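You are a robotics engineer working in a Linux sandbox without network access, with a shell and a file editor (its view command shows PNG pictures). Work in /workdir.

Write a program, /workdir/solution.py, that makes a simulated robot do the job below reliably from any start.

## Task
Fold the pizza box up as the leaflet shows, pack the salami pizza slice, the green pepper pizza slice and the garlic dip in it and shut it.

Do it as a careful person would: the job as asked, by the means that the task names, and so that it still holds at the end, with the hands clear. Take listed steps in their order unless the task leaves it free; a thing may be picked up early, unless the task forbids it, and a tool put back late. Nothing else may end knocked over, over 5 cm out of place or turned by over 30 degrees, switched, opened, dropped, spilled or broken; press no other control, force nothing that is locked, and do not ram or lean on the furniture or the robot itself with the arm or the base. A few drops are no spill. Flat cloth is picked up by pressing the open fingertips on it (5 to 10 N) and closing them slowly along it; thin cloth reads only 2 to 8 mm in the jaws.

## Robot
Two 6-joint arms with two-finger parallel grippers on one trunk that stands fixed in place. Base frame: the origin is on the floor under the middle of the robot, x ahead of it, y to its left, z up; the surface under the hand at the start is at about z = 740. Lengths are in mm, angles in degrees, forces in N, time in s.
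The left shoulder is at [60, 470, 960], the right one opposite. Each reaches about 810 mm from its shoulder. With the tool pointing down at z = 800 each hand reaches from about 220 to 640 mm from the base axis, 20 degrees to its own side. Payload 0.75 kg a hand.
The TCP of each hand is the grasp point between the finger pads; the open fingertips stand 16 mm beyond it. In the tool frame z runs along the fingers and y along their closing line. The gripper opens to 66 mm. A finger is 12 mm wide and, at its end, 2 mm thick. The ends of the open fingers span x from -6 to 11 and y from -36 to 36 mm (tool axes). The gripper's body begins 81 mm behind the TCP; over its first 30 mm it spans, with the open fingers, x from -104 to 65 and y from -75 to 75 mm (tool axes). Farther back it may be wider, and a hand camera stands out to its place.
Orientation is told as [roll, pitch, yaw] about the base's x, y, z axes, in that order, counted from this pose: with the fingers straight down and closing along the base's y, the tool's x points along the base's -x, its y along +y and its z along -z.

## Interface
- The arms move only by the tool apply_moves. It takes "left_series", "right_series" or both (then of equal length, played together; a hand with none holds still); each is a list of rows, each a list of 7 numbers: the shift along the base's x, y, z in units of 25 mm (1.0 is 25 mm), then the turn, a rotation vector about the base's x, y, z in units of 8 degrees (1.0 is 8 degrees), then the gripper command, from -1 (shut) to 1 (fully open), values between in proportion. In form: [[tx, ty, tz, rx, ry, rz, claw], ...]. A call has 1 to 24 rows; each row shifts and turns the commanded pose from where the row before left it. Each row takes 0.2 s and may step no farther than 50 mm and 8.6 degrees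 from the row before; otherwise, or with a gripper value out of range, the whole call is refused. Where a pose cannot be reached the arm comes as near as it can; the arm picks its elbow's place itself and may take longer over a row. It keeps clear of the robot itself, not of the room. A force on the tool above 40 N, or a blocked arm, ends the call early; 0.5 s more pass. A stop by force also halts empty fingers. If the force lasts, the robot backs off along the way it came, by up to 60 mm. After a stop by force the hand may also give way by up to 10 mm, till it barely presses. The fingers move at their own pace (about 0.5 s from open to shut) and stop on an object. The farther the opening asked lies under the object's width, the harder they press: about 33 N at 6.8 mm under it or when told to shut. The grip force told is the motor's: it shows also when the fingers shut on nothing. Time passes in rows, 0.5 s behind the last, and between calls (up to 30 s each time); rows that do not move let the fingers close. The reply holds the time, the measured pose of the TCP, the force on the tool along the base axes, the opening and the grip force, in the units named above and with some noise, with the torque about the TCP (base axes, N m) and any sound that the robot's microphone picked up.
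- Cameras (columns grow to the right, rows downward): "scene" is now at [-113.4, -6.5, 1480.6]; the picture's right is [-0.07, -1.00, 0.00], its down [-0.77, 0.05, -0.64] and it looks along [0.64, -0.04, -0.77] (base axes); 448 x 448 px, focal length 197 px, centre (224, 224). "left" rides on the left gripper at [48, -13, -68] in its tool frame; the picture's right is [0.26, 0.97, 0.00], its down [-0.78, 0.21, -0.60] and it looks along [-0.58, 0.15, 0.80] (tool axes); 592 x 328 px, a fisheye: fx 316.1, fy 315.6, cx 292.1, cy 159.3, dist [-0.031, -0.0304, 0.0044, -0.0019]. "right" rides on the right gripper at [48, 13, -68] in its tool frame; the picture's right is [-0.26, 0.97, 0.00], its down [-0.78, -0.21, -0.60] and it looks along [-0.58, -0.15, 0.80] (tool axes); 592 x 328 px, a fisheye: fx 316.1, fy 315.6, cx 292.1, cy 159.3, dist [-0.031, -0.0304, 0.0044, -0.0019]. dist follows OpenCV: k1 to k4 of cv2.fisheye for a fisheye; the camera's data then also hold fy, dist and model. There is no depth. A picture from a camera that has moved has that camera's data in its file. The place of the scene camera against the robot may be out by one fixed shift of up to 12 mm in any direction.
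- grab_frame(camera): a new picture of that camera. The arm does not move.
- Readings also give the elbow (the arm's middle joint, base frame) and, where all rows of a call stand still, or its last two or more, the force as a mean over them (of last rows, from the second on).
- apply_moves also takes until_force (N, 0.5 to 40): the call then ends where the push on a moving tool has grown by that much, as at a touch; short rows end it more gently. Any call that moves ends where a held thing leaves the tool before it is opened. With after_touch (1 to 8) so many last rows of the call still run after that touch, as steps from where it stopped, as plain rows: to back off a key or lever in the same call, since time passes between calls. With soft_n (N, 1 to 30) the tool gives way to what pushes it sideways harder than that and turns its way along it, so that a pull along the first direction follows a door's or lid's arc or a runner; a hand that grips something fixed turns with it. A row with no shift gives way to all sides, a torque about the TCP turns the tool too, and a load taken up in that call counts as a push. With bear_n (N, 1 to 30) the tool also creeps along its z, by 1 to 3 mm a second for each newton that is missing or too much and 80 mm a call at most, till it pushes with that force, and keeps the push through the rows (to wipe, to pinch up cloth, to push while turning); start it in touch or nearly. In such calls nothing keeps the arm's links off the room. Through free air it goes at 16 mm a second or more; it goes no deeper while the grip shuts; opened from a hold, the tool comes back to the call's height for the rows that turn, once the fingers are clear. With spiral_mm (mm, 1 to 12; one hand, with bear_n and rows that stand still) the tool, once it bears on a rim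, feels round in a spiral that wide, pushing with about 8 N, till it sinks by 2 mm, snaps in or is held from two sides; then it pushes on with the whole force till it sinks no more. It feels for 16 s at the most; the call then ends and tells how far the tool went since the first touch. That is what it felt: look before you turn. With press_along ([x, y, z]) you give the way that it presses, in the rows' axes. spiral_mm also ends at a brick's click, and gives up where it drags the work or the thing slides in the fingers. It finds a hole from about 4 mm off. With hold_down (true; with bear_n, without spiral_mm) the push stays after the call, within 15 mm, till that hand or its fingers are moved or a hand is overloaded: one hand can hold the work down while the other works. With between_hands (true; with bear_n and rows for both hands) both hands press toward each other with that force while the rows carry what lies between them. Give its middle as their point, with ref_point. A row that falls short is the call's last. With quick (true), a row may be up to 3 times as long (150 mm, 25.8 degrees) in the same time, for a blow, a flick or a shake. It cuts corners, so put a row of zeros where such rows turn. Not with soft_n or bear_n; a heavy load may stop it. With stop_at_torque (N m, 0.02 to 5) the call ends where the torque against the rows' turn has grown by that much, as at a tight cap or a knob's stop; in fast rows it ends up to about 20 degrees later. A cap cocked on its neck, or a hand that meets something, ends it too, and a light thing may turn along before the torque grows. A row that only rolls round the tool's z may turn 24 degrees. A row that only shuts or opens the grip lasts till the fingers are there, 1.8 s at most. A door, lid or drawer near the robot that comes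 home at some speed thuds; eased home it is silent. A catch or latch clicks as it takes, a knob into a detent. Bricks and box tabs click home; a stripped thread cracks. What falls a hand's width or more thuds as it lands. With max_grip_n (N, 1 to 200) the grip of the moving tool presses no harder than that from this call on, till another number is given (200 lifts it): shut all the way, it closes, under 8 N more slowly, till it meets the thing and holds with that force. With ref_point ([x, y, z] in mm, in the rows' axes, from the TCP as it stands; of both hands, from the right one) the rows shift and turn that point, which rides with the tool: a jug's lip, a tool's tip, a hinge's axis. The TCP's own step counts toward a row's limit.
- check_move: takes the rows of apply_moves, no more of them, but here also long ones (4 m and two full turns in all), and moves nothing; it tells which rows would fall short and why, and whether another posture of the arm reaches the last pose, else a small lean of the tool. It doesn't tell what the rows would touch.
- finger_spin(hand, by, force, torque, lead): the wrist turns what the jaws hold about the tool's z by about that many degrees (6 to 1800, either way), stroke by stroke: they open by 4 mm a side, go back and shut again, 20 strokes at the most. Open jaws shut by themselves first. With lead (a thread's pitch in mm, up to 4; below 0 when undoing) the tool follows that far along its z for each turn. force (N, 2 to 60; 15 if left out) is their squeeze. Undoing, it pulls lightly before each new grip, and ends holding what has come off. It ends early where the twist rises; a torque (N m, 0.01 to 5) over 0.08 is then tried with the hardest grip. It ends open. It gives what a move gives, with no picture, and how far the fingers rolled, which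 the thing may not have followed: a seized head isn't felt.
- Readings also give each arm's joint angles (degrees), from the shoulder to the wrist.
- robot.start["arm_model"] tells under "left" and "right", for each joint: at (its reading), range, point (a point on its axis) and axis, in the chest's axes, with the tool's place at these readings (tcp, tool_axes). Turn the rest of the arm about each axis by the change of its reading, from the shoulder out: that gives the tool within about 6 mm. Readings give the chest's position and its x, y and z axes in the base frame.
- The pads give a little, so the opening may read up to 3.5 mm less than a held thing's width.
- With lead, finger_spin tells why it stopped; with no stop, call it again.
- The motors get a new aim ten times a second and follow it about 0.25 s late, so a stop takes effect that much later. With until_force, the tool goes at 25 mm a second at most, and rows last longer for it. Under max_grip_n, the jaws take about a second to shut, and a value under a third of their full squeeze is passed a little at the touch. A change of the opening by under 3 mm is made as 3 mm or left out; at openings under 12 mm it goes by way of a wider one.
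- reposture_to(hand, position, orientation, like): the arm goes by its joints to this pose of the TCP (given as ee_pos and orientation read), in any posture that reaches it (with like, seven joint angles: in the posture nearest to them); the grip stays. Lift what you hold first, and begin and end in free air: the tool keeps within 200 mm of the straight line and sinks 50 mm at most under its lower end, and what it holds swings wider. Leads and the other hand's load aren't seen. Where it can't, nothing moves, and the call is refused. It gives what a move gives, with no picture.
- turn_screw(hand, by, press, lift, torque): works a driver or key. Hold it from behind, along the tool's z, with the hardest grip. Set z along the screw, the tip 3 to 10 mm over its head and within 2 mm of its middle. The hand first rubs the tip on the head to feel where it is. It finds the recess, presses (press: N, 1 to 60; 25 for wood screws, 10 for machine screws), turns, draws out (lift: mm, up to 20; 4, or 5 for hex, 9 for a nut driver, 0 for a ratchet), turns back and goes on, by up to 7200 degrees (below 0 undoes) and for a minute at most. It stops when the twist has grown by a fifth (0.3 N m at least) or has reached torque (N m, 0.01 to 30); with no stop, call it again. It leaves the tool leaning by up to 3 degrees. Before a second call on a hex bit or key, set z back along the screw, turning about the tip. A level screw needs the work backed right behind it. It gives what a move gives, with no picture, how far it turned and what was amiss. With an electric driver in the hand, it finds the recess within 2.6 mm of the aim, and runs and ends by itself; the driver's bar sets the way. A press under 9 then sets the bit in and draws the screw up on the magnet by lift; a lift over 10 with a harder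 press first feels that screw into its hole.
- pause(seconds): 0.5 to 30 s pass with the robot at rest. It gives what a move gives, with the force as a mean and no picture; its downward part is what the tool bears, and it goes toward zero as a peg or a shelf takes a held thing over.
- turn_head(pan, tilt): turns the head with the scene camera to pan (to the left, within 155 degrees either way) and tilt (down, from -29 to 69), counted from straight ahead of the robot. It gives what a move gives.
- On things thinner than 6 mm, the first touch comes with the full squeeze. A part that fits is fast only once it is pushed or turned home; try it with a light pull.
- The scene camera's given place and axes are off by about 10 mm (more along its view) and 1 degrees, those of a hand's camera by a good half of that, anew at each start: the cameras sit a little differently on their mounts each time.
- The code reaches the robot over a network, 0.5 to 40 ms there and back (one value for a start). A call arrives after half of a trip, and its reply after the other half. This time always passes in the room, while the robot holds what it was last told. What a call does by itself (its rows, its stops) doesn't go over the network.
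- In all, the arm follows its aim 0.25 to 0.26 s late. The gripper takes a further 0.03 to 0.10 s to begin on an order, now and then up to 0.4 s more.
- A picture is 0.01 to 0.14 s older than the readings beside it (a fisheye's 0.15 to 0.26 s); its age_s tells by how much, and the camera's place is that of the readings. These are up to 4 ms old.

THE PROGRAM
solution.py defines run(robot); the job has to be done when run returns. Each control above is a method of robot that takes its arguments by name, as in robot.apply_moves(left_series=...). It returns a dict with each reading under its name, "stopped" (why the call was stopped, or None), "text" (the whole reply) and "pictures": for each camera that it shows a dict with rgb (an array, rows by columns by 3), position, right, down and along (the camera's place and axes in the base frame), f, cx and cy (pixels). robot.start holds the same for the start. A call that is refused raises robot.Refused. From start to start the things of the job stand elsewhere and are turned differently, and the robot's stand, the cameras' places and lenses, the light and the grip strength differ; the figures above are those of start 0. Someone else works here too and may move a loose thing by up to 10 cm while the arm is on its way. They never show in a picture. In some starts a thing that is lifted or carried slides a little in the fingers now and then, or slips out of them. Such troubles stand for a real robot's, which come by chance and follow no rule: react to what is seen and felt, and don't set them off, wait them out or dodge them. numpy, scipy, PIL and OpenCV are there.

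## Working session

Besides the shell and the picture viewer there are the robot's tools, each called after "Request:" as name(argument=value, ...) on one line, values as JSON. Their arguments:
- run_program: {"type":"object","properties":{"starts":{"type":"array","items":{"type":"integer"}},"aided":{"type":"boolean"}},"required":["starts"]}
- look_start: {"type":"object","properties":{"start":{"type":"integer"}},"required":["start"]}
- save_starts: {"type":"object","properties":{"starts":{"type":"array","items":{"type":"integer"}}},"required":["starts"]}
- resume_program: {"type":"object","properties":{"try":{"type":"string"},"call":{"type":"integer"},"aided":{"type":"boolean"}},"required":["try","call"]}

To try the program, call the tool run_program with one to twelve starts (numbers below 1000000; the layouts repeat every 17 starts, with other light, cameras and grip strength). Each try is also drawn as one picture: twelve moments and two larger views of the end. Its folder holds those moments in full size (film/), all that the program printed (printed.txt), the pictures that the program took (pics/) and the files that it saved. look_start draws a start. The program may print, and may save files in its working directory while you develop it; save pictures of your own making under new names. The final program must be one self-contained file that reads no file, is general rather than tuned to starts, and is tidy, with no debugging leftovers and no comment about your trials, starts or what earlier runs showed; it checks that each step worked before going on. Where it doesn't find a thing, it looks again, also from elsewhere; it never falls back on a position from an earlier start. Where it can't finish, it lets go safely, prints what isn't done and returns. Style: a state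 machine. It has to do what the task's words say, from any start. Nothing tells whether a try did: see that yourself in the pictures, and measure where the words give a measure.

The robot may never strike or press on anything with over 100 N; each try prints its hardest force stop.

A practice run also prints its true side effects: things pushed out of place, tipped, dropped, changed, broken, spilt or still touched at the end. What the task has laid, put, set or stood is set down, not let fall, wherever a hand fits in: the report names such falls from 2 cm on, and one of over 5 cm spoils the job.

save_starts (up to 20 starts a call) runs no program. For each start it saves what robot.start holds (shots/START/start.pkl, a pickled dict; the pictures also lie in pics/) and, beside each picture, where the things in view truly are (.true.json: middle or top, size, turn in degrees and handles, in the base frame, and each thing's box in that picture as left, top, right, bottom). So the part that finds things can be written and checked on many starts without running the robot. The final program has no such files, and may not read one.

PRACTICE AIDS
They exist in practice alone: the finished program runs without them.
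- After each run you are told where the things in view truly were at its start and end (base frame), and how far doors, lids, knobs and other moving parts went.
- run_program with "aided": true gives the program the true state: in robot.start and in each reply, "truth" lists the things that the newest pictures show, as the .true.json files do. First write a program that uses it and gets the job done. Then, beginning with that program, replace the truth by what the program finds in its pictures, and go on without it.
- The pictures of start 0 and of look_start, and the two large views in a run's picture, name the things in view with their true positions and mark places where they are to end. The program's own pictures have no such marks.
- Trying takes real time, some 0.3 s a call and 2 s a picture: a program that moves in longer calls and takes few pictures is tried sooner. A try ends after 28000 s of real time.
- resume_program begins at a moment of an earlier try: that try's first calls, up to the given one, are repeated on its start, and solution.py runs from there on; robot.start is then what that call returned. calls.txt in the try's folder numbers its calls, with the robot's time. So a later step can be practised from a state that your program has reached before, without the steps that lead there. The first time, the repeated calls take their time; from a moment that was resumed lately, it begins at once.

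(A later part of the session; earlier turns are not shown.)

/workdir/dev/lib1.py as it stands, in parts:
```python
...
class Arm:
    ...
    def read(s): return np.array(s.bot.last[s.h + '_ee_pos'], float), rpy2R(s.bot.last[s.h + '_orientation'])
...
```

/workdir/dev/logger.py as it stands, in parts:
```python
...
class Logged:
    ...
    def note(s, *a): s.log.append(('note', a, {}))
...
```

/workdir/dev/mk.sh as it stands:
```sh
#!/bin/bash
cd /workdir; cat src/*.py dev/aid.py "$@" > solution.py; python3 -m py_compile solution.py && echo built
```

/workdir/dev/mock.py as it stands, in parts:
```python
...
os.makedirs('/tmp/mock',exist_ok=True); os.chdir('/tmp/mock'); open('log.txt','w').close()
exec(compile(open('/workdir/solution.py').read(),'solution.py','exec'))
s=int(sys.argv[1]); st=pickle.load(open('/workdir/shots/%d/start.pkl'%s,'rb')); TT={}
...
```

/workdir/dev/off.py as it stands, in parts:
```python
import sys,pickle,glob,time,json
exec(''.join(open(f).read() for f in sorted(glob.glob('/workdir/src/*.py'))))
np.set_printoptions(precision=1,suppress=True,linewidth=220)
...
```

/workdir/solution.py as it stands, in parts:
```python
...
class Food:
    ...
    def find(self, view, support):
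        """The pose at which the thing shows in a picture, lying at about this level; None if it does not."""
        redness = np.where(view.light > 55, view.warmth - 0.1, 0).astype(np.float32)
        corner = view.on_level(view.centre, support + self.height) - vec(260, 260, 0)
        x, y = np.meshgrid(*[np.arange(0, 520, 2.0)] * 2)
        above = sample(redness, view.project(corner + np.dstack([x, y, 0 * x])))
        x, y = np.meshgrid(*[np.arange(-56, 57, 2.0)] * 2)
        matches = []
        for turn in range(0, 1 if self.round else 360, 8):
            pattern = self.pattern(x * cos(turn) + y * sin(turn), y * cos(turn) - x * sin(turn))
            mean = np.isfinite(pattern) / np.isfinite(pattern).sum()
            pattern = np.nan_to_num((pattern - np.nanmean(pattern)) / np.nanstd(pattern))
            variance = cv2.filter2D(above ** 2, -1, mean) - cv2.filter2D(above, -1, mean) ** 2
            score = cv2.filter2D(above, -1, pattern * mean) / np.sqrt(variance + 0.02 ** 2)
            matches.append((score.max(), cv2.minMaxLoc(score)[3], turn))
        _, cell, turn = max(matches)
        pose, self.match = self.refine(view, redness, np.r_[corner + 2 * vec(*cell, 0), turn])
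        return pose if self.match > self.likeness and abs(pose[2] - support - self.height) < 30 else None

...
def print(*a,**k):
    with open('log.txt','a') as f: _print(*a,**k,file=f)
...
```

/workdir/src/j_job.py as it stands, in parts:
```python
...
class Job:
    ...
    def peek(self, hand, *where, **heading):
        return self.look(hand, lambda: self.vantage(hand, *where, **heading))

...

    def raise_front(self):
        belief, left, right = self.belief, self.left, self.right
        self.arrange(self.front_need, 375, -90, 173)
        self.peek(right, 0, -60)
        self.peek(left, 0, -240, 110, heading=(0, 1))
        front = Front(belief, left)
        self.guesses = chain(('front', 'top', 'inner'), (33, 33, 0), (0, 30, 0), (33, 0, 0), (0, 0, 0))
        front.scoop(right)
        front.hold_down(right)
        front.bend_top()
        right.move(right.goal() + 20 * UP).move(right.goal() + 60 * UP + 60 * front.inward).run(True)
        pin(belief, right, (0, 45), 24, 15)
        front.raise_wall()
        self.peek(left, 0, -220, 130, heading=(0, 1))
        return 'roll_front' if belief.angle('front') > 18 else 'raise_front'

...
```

View /tmp/a.png

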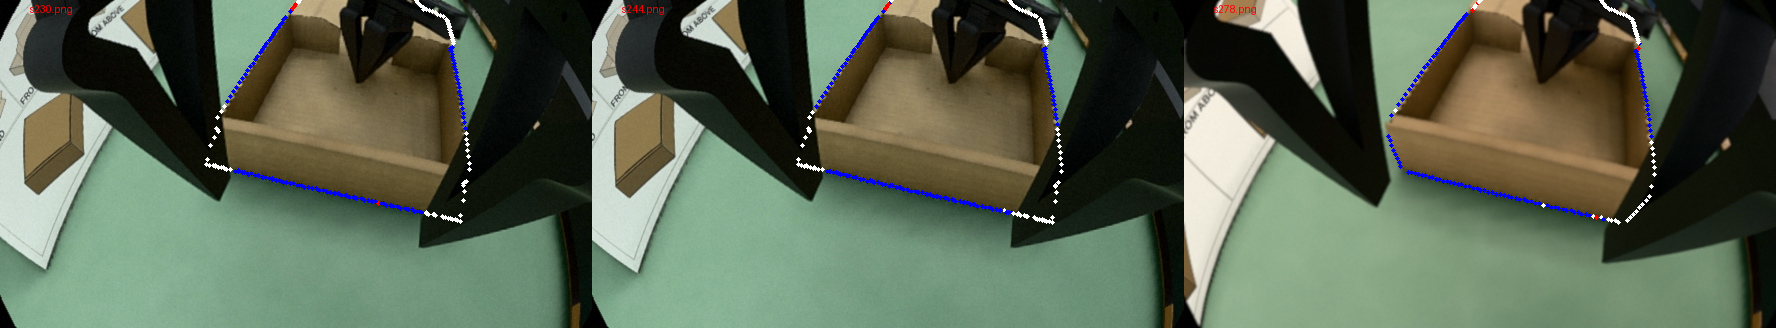

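```bash
cd /workdir && python3 - <<'E'
import re
p='src/j_job.py'; s=open(p).read()
s=re.sub(r"self\.peek\((self\.)?left, 0, -(220, 130|170, 120), heading=\(0, 1\)\)","self.face_front()",s)
s=s.replace("""    def raise_front(self):
""","""    def face_front(self):
        self.peek(self.left, 0, -220, 130, heading=(0, 1))

    def raise_front(self):
""")
open(p,'w').write(s)
E
grep -n "face_front" src/j_job.py
cat > dev/final.py <<'E'
import re,glob
s=''.join(open(f).read() for f in sorted(glob.glob('/workdir/src/*.py')))
s=re.sub(r"(?m)^ *[\w.]+\.note\(.*\)\n","",s)
s=s.replace("pose, self.match = self.refine","pose, match = self.refine").replace("self.match >","match >")
assert 'note(' not in s and 'self.match' not in s
open('/workdir/solution.py','w').write(s); compile(s,'solution.py','exec'); print('clean',s.count('\n'))
E
cat src/a_geom.py; cat dev/mock.py; cat dev/brief.py
```

```text
284:    def face_front(self):
300:        self.face_front()
308:            self.face_front()
318:        self.face_front()
331:            self.face_front()
import collections
import copy
import itertools
import math

import cv2
import numpy as np
from scipy.ndimage import map_coordinates
from scipy.optimize import least_squares, minimize

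# ---------------------------------------------------------------- geometry

TABLE = 740.0
UP = np.array([0.0, 0.0, 1.0])
DOWNWARD = np.diag([-1.0, 1.0, -1.0])


def vec(*values):
    return np.array(values, float)


def norm(v):
    return float(np.linalg.norm(v))


def unit(v):
    return v / (np.linalg.norm(v, axis=-1, keepdims=True) + 1e-12)


def cos(degrees):
    return math.cos(math.radians(degrees))


def sin(degrees):
    return math.sin(math.radians(degrees))


def wrap(degrees):
    return (degrees + 180.0) % 360.0 - 180.0


def bearing(v):
    return math.degrees(math.atan2(v[1], v[0]))


def rot(v):
    """Rotation matrix of a rotation vector in degrees."""
    return cv2.Rodrigues(np.radians(np.asarray(v, float)))[0]


def rotvec(R):
    return np.degrees(cv2.Rodrigues(np.ascontiguousarray(R))[0].ravel())


def rot_z(a):
    c, s = cos(a), sin(a)
    return np.array([[c, -s, 0], [s, c, 0], [0, 0, 1.0]])


def rot_y(a):
    c, s = cos(a), sin(a)
    return np.array([[c, 0, s], [0, 1.0, 0], [-s, 0, c]])


def from_rpy(o):
    return rot_z(o[2]) @ rot_y(o[1]) @ rot([o[0], 0, 0]) @ DOWNWARD


class View:
    """A picture with the place and the lens of its camera."""

    def __init__(self, pic):
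        self.rgb = pic['rgb']
        self.height, self.width = self.rgb.shape[:2]
        self.focal = vec(pic['f'], pic.get('fy', pic['f']))
        self.centre = vec(pic['cx'], pic['cy'])
        self.dist = pic['dist'] if pic.get('model') == 'fisheye' else None
        self.place = np.array(pic['position'], float)
        self.axes = np.array([pic['right'], pic['down'], pic['along']], float)
        self.colour = cv2.GaussianBlur(self.rgb.astype(np.float32), (0, 0), 0.8)
        red, green = self.colour[..., 0], self.colour[..., 1]
        self.warmth = (red - green) / (red + green + 10)
        self.light = self.colour.max(2)

    def bend(self, t):
        k, t2 = self.dist, t * t
        return t * (1 + t2 * (k[0] + t2 * (k[1] + t2 * (k[2] + t2 * k[3]))))

    def project(self, points):
        c = (np.asarray(points, float) - self.place) @ self.axes.T
        if self.dist is None:
            scale = 1 / np.maximum(c[..., 2], 1e-3)
        else:
            r = np.hypot(c[..., 0], c[..., 1]) + 1e-9
            scale = self.bend(np.minimum(np.arctan2(r, c[..., 2]), 1.35)) / r
        return self.centre + self.focal * c[..., :2] * scale[..., None]

    def rays(self, pixels):
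        xy = (np.asarray(pixels, float) - self.centre) / self.focal
        r = np.linalg.norm(xy, axis=-1, keepdims=True) + 1e-9
        if self.dist is None:
            t = np.arctan(r)
        else:
            t = r.copy()
            for _ in range(12):
                t = np.minimum(t + r - self.bend(t), 1.35)
        return np.concatenate([np.sin(t) * xy / r, np.cos(t)], -1) @ self.axes

    def on_level(self, pixels, z):
        d = self.rays(pixels)
        return self.place + d * ((z - self.place[2]) / np.minimum(d[..., 2:], -1e-3))

    def shows(self, pixels, margin=3):
        x, y = pixels[..., 0], pixels[..., 1]
        return (x > margin) & (x < self.width - margin) & (y > margin) & (y < self.height - margin)


def sample(image, pixels):
    return map_coordinates(image, [pixels[..., 1] - 0.5, pixels[..., 0] - 0.5], order=1, mode='constant')


# ---------------------------------------------------------------- arm kinematics

SIDE = {'left': 1.0, 'right': -1.0}
JOINT_LOW = vec(-170, -100, 6, -170, -100, -170)
JOINT_HIGH = vec(170, 68, 172, 170, 122, 170)


def shoulder(hand):
    return vec(60, 470 * SIDE[hand], 960)


def links(hand, q):
    """Elbow, wrist, TCP and tool axes at six joint angles."""
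    m = -SIDE[hand]
    R = rot_z(m * q[0]) @ rot_y(q[1])
    elbow = shoulder(hand) + R @ vec(60, 0, 300)
    R = R @ rot_y(q[2])
    wrist = elbow + 300 * R[:, 2]
    R = R @ rot_z(m * q[3]) @ rot_y(q[4]) @ rot_z(m * q[5])
    return elbow, wrist, wrist + 199.8 * R[:, 2], R


def forward(hand, q):
    return links(hand, q)[2:]


def inverse(hand, p, R, like=(0, 0, 90, 0, 90, 0)):
    """Joint angles for a pose of the TCP, or None beyond the arm's length."""
    m, upper, lower = -SIDE[hand], math.hypot(60, 300), 300.0
    w = p - 199.8 * R[:, 2] - shoulder(hand)
    d = norm(w)
    if not 60 < d < upper + lower:
        return None
    bend = math.acos((d * d - upper ** 2 - lower ** 2) / (2 * upper * lower))
    lean = math.atan2(math.hypot(w[0], w[1]), w[2]) - math.atan2(lower * math.sin(bend), upper + lower * math.cos(bend))
    kink = math.atan2(60, 300)
    waist, a1, a2 = np.degrees([math.atan2(w[1], w[0]), lean - kink, bend + kink])
    M = (rot_z(waist) @ rot_y(a1 + a2)).T @ R
    a3, a4, a5 = np.degrees([math.atan2(M[1, 2], M[0, 2]), math.acos(min(1, max(-1, M[2, 2]))),
                             math.atan2(M[2, 1], -M[2, 0])])
    options = [wrap(vec(m * waist, a1, a2, m * (a3 + flip), sign * a4, m * (a5 + flip)))
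               for flip, sign in ((0, 1), (180, -1))]
    return min(options, key=lambda q: abs(q[3] - like[3]) + 0.5 * abs(q[4] - like[4]))


import sys,os,glob,json,pickle,runpy
os.makedirs('/tmp/mock',exist_ok=True); os.chdir('/tmp/mock'); open('log.txt','w').close()
exec(compile(open('/workdir/solution.py').read(),'solution.py','exec'))
s=int(sys.argv[1]); st=pickle.load(open('/workdir/shots/%d/start.pkl'%s,'rb')); TT={}
for f in glob.glob('/workdir/shots/%d/pics/*.true.json'%s):
    for t in json.load(open(f))['things']: TT[t['name']]=t
W=Belief(); b=TT['pizza box']; W.x[36:39]=(*b['centre'][:2],b['yaw']); sal=TT['salami pizza slice']['centre']; bx,by=sal[0]-92,sal[1]
FOOD={n:vec(*TT[n]['centre'][:2],TT[n]['yaw'],752) for n in ('salami pizza slice','green pepper pizza slice','garlic dip')}
def poly(im,v,pts,c):
    pts=np.array(pts,float); P=np.vstack([np.linspace(a,b,30) for a,b in zip(pts,np.roll(pts,-1,0))]); cv2.fillPoly(im,[np.round((v.project(P)-.5).clip(-2000,2000)*8).astype(np.int32)],c,shift=3)
def rect(x0,x1,y0,y1,z): return [(x0,y0,z),(x1,y0,z),(x1,y1,z),(x0,y1,z)]
class Mock:
    class Refused(Exception): pass
    def __init__(m):
        m.clock=0; m.click=False; m.pose={h:(np.array(st[h+'_ee_pos'],float),from_rpy(st[h+'_orientation'])) for h in SIDE}; m.open={h:66. for h in SIDE}; m.held=None; m.rest={}
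        m.q={h:np.array(st[h+'_joint angles'],float)[[0,1,3,4,5,6]] for h in SIDE}; m.v={h:View(st['pictures'][h]) for h in SIDE}
        m.dark={h:cv2.morphologyEx((m.v[h].light<62).astype(np.uint8),cv2.MORPH_CLOSE,np.ones((15,15)))>0 for h in SIDE}
        m.mount={h:mount_from_fingers(h,View(st['pictures'][h]),66) for h in SIDE}; m.start=dict(m.reply(),pictures=st['pictures'])
    def actual(m,h):
        q=inverse(h,*m.pose[h],m.q[h]); m.q[h]=m.q[h] if q is None else q
        H=Hand.__new__(Hand); H.name=h; m.rest[h]=np.clip(m.rest.get(h,m.q[h]),m.q[h]-PLAY,m.q[h]+PLAY); return m.rest[h]-H.give(m.q[h],TIP,NO_FORCE)
    def reply(m):
        r={'clock':m.clock,'stopped':None,'text':'heard: click, click' if m.click else ''}; m.click=False
        for h in SIDE:
            q=m.actual(h); p,R=forward(h,q); M=R@DOWNWARD.T
            r.update({h+'_ee_pos':p,h+'_orientation':np.degrees([math.atan2(M[2,1],M[2,2]),-math.asin(M[2,0]),math.atan2(M[1,0],M[0,0])]),h+'_opening':m.open[h],h+'_finger_force':5,h+'_wrist_force':[0,0,0],h+'_joint angles':np.insert(q,2,0)})
        r['truth']=[dict(name='pizza box',centre=[*W.x[36:38],741],yaw=W.x[38])]+[dict(name=c,now=W.angle(c)) for c in CREASES]+[dict(name=n,centre=[f[0],f[1],f[3]+9],yaw=f[2],tilt=0,foot_top_z=[f[3],0]) for n,f in FOOD.items()]; return r
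    def apply_moves(m,left_series=None,right_series=None,**k):
        for h,rows in (('left',left_series),('right',right_series)):
            for row in rows or []:
                row=np.array(row); assert norm(row[:3])<=2.001 and norm(row[3:6])<=1.076
                p,R=m.pose[h]; m.pose[h]=(p+row[:3]*25,rot(row[3:6]*8)@R); m.open[h]=(row[6]+1)*33; m.clock+=.2; q=m.actual(h)
                if m.pose[h][0][0]<240: raise m.Refused('x<240')
                if h=='left':
                    p,R=forward(h,q); yaw=math.degrees(math.atan2(R[1,1],R[0,1]))
                    for n,f in FOOD.items():
                        w=50 if 'dip' in n else 37
                        if m.held is None and m.open[h]<w and norm(p[:2]-f[:2])<28 and p[2]<f[3]+26: m.held=(n,rot_z(-yaw)@(f[[0,1,3]]-p),f[2]-yaw,w)
                    if m.held:
                        n,d,a,w=m.held; FOOD[n][[0,1,3]]=p+rot_z(yaw)@d; FOOD[n][2]=yaw+a
                        if m.open[h]>w: m.held=None; FOOD[n][3]=743
                        else: m.open[h]=w
        m.clock+=.8; return m.reply()
    def pause(m,seconds): m.clock+=seconds; return m.reply()
    def turn_head(m,**k): return m.reply()
    def grab_frame(m,camera):
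        pic=dict(st['pictures'][camera]); v=View(pic)
        if camera!='scene':
            p,R=forward(camera,m.actual(camera)); v.place,v.axes=p+R@m.mount[camera][0],m.mount[camera][1]@R.T
        im=np.zeros_like(pic['rgb']); im[:]=(150,110,80); P=v.on_level(np.dstack(np.meshgrid(np.arange(v.width)+.5,np.arange(v.height)+.5)),740)
        im[(P[...,0]>bx-195)&(P[...,0]<bx+600)&(P[...,1]>by-945)&(P[...,1]<by+255)]=(110,165,125)
        poly(im,v,rect(bx+255,bx+600,by-520,by-125,740),(230,230,230)); poly(im,v,rect(bx-140,bx+140,by-85,by+85,752),(160,108,68))
        im[shadow(v.project,W.frames(),im.shape[:2])>0]=(175,145,105)
        for n,f in FOOD.items():
            at=lambda pts,z:[f[[0,1,3]]+rot_z(f[2])@vec(x,y,z) for x,y in pts]; ring=lambda x,y,r:[(x+r*cos(a),y+r*sin(a)) for a in range(0,360,30)]
            if 'dip' in n: poly(im,v,at(ring(0,0,25.5),24),(50,160,80)); poly(im,v,at(ring(0,0,8),24),(230,230,230))
            else:
                poly(im,v,at([(-57,0),(45,-25),(45,25)],10),(235,195,100)); poly(im,v,at([(45,-25),(55,-28),(55,28),(45,25)],15),(215,145,65))
                Q=(v.on_level(np.dstack(np.meshgrid(np.arange(v.width)+.5,np.arange(v.height)+.5)),f[3]+12.5)-f[[0,1,3]])@rot_z(f[2])
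                im[abs((salami_pattern if 'sal' in n else pepper_pattern)(Q[...,0]-17.5,Q[...,1]))>.5]=(190,50,40) if 'sal' in n else (70,140,40)
        if camera!='scene': im[m.dark[camera]]=pic['rgb'][m.dark[camera]]
        pic['rgb']=im; r=m.reply(); r['pictures']={camera:pic}; return r
M=Mock()
def after(obj,name,fn):
    f=getattr(obj,name) if obj else globals()[name]
    def g(*a,**k): r=f(*a,**k); fn(*a); return r
    setattr(obj,name,g) if obj else globals().__setitem__(name,g)
def put(**k):
    for c,a in k.items(): W.expect(c,a,1)
after(Flap,'crack',lambda f:put(**{f.name:28})); after(Flap,'sweep',lambda f,*a:put(**{f.name:70})); after(Flap,'press_over',lambda f,e,h:put(**{f.name:85 if 'side' in f.name else e-55}))
after(None,'fold_ear',lambda B,h,n,*a:put(**{n:92}))
def moved(B,*a): W.x[36:39]=B.x[36:39]+vec(4,-3,1)
after(None,'carry',moved); after(None,'drag',moved)
after(Front,'raise_wall',lambda f:put(front=33,top=33)); after(Front,'tuck',lambda f:put(front=90,top=80,inner=100))
def clicked(*a):
    if W.angle('top')==80: put(top=88,inner=92,**{'side+':90,'side-':90}); M.click=True
after(None,'press_front',clicked); after(Lid,'lift',lambda l:put(back=14))
after(Lid,'push',lambda l,a,b:put(back=42) if b==20 else put(back=88,lid=90) if b>160 else 0)
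run(M); _print(''.join(l for l in open('log.txt') if not l.startswith('  #'))[-int(sys.argv[2]) if len(sys.argv)>2 else -1500:])
import sys,glob,re
for d in sorted(glob.glob('/workdir/runs/%s_start*'%sys.argv[1])):
    out=[]; 
    for l in open(d+'/log.txt'):
        w=l.split()
        if not w: continue
        if l.startswith('=='):
            k=w.index('CK'); out.append('[%s@%s]'%(w[k-1].replace('fold_','').replace('_front',''),w[k+1]))
        elif l.startswith('  #'):
            if len(w)>2 and w[2].startswith('top'): out.append(('c' if w[2]=='top' else 's')+w[-1][1:])
            elif len(w)>2 and w[2]=='held' and w[-1][0]=='a': out.append('p'+w[-1][1:])
        elif l.startswith(' #'):
            if w[1]=='look' and float(w[4])<0.85: out.append('?%s:%s,%s'%(w[0],w[3],w[4]))
        elif 'heard' in l: out.append('<%s>'%' '.join(w[2:]))
        elif 'STOP' in l: out.append('STOP%s(%s)'%(w[0],'force' if 'force' in l else 'left' if 'left the' in l else l[20:70]))
        else: out.append('{%s}'%l.strip()[:int(sys.argv[2]) if len(sys.argv)>2 else 110])
    print(d[-10:],' '.join(out))
```

```bash
cd /workdir && python3 dev/final.py && dev/mk.sh && timeout 400 python3 dev/mock.py 4 700
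```

```text
clean 1992
built
41 y-179 t0 fr=90 to=88 in=92 ba=42 fl=84 si+=90 fe+=92 be+=92 wi+=95 si-=90 fe-=92 be-=92 wi-=95
 #584 look l n133 0.99 s0.5 at 404,15,-179 off -0,-2,-0.2 z-0.4 ba=41~2(42) li=3~3(0)
== shut CK 584 t=1179 404,17,741 y-179 t0 fr=90 to=88 in=92 ba=42 fl=84 si+=90 fe+=92 be+=92 wi+=95 si-=90 fe-=92 be-=92 wi-=95
 #587 look l n118 0.98 s0.6 at 404,16,-179 off 0,-1,-0.2 z-0.4 ba=42~2(42) li=4~4(0)
 #593 look r n90 0.99 s0.3 at 404,15,-179 off 0,-2,-0.2 z-0.4 ba=39~2(42) li=3~3(0)
 #615 look r n222 1.00 s1.1 at 403,15,-179 off -1,-2,-0.2 z-0.5 ba=87~1(88) li=90~1(90)
END t=1268 real=55 404,17,741 y-179 t0 fr=90 to=88 in=92 ba=88 li=90 fl=84 si+=90 fe+=92 be+=92 wi+=95 si-=90 fe-=92 be-=92 wi-=95
```

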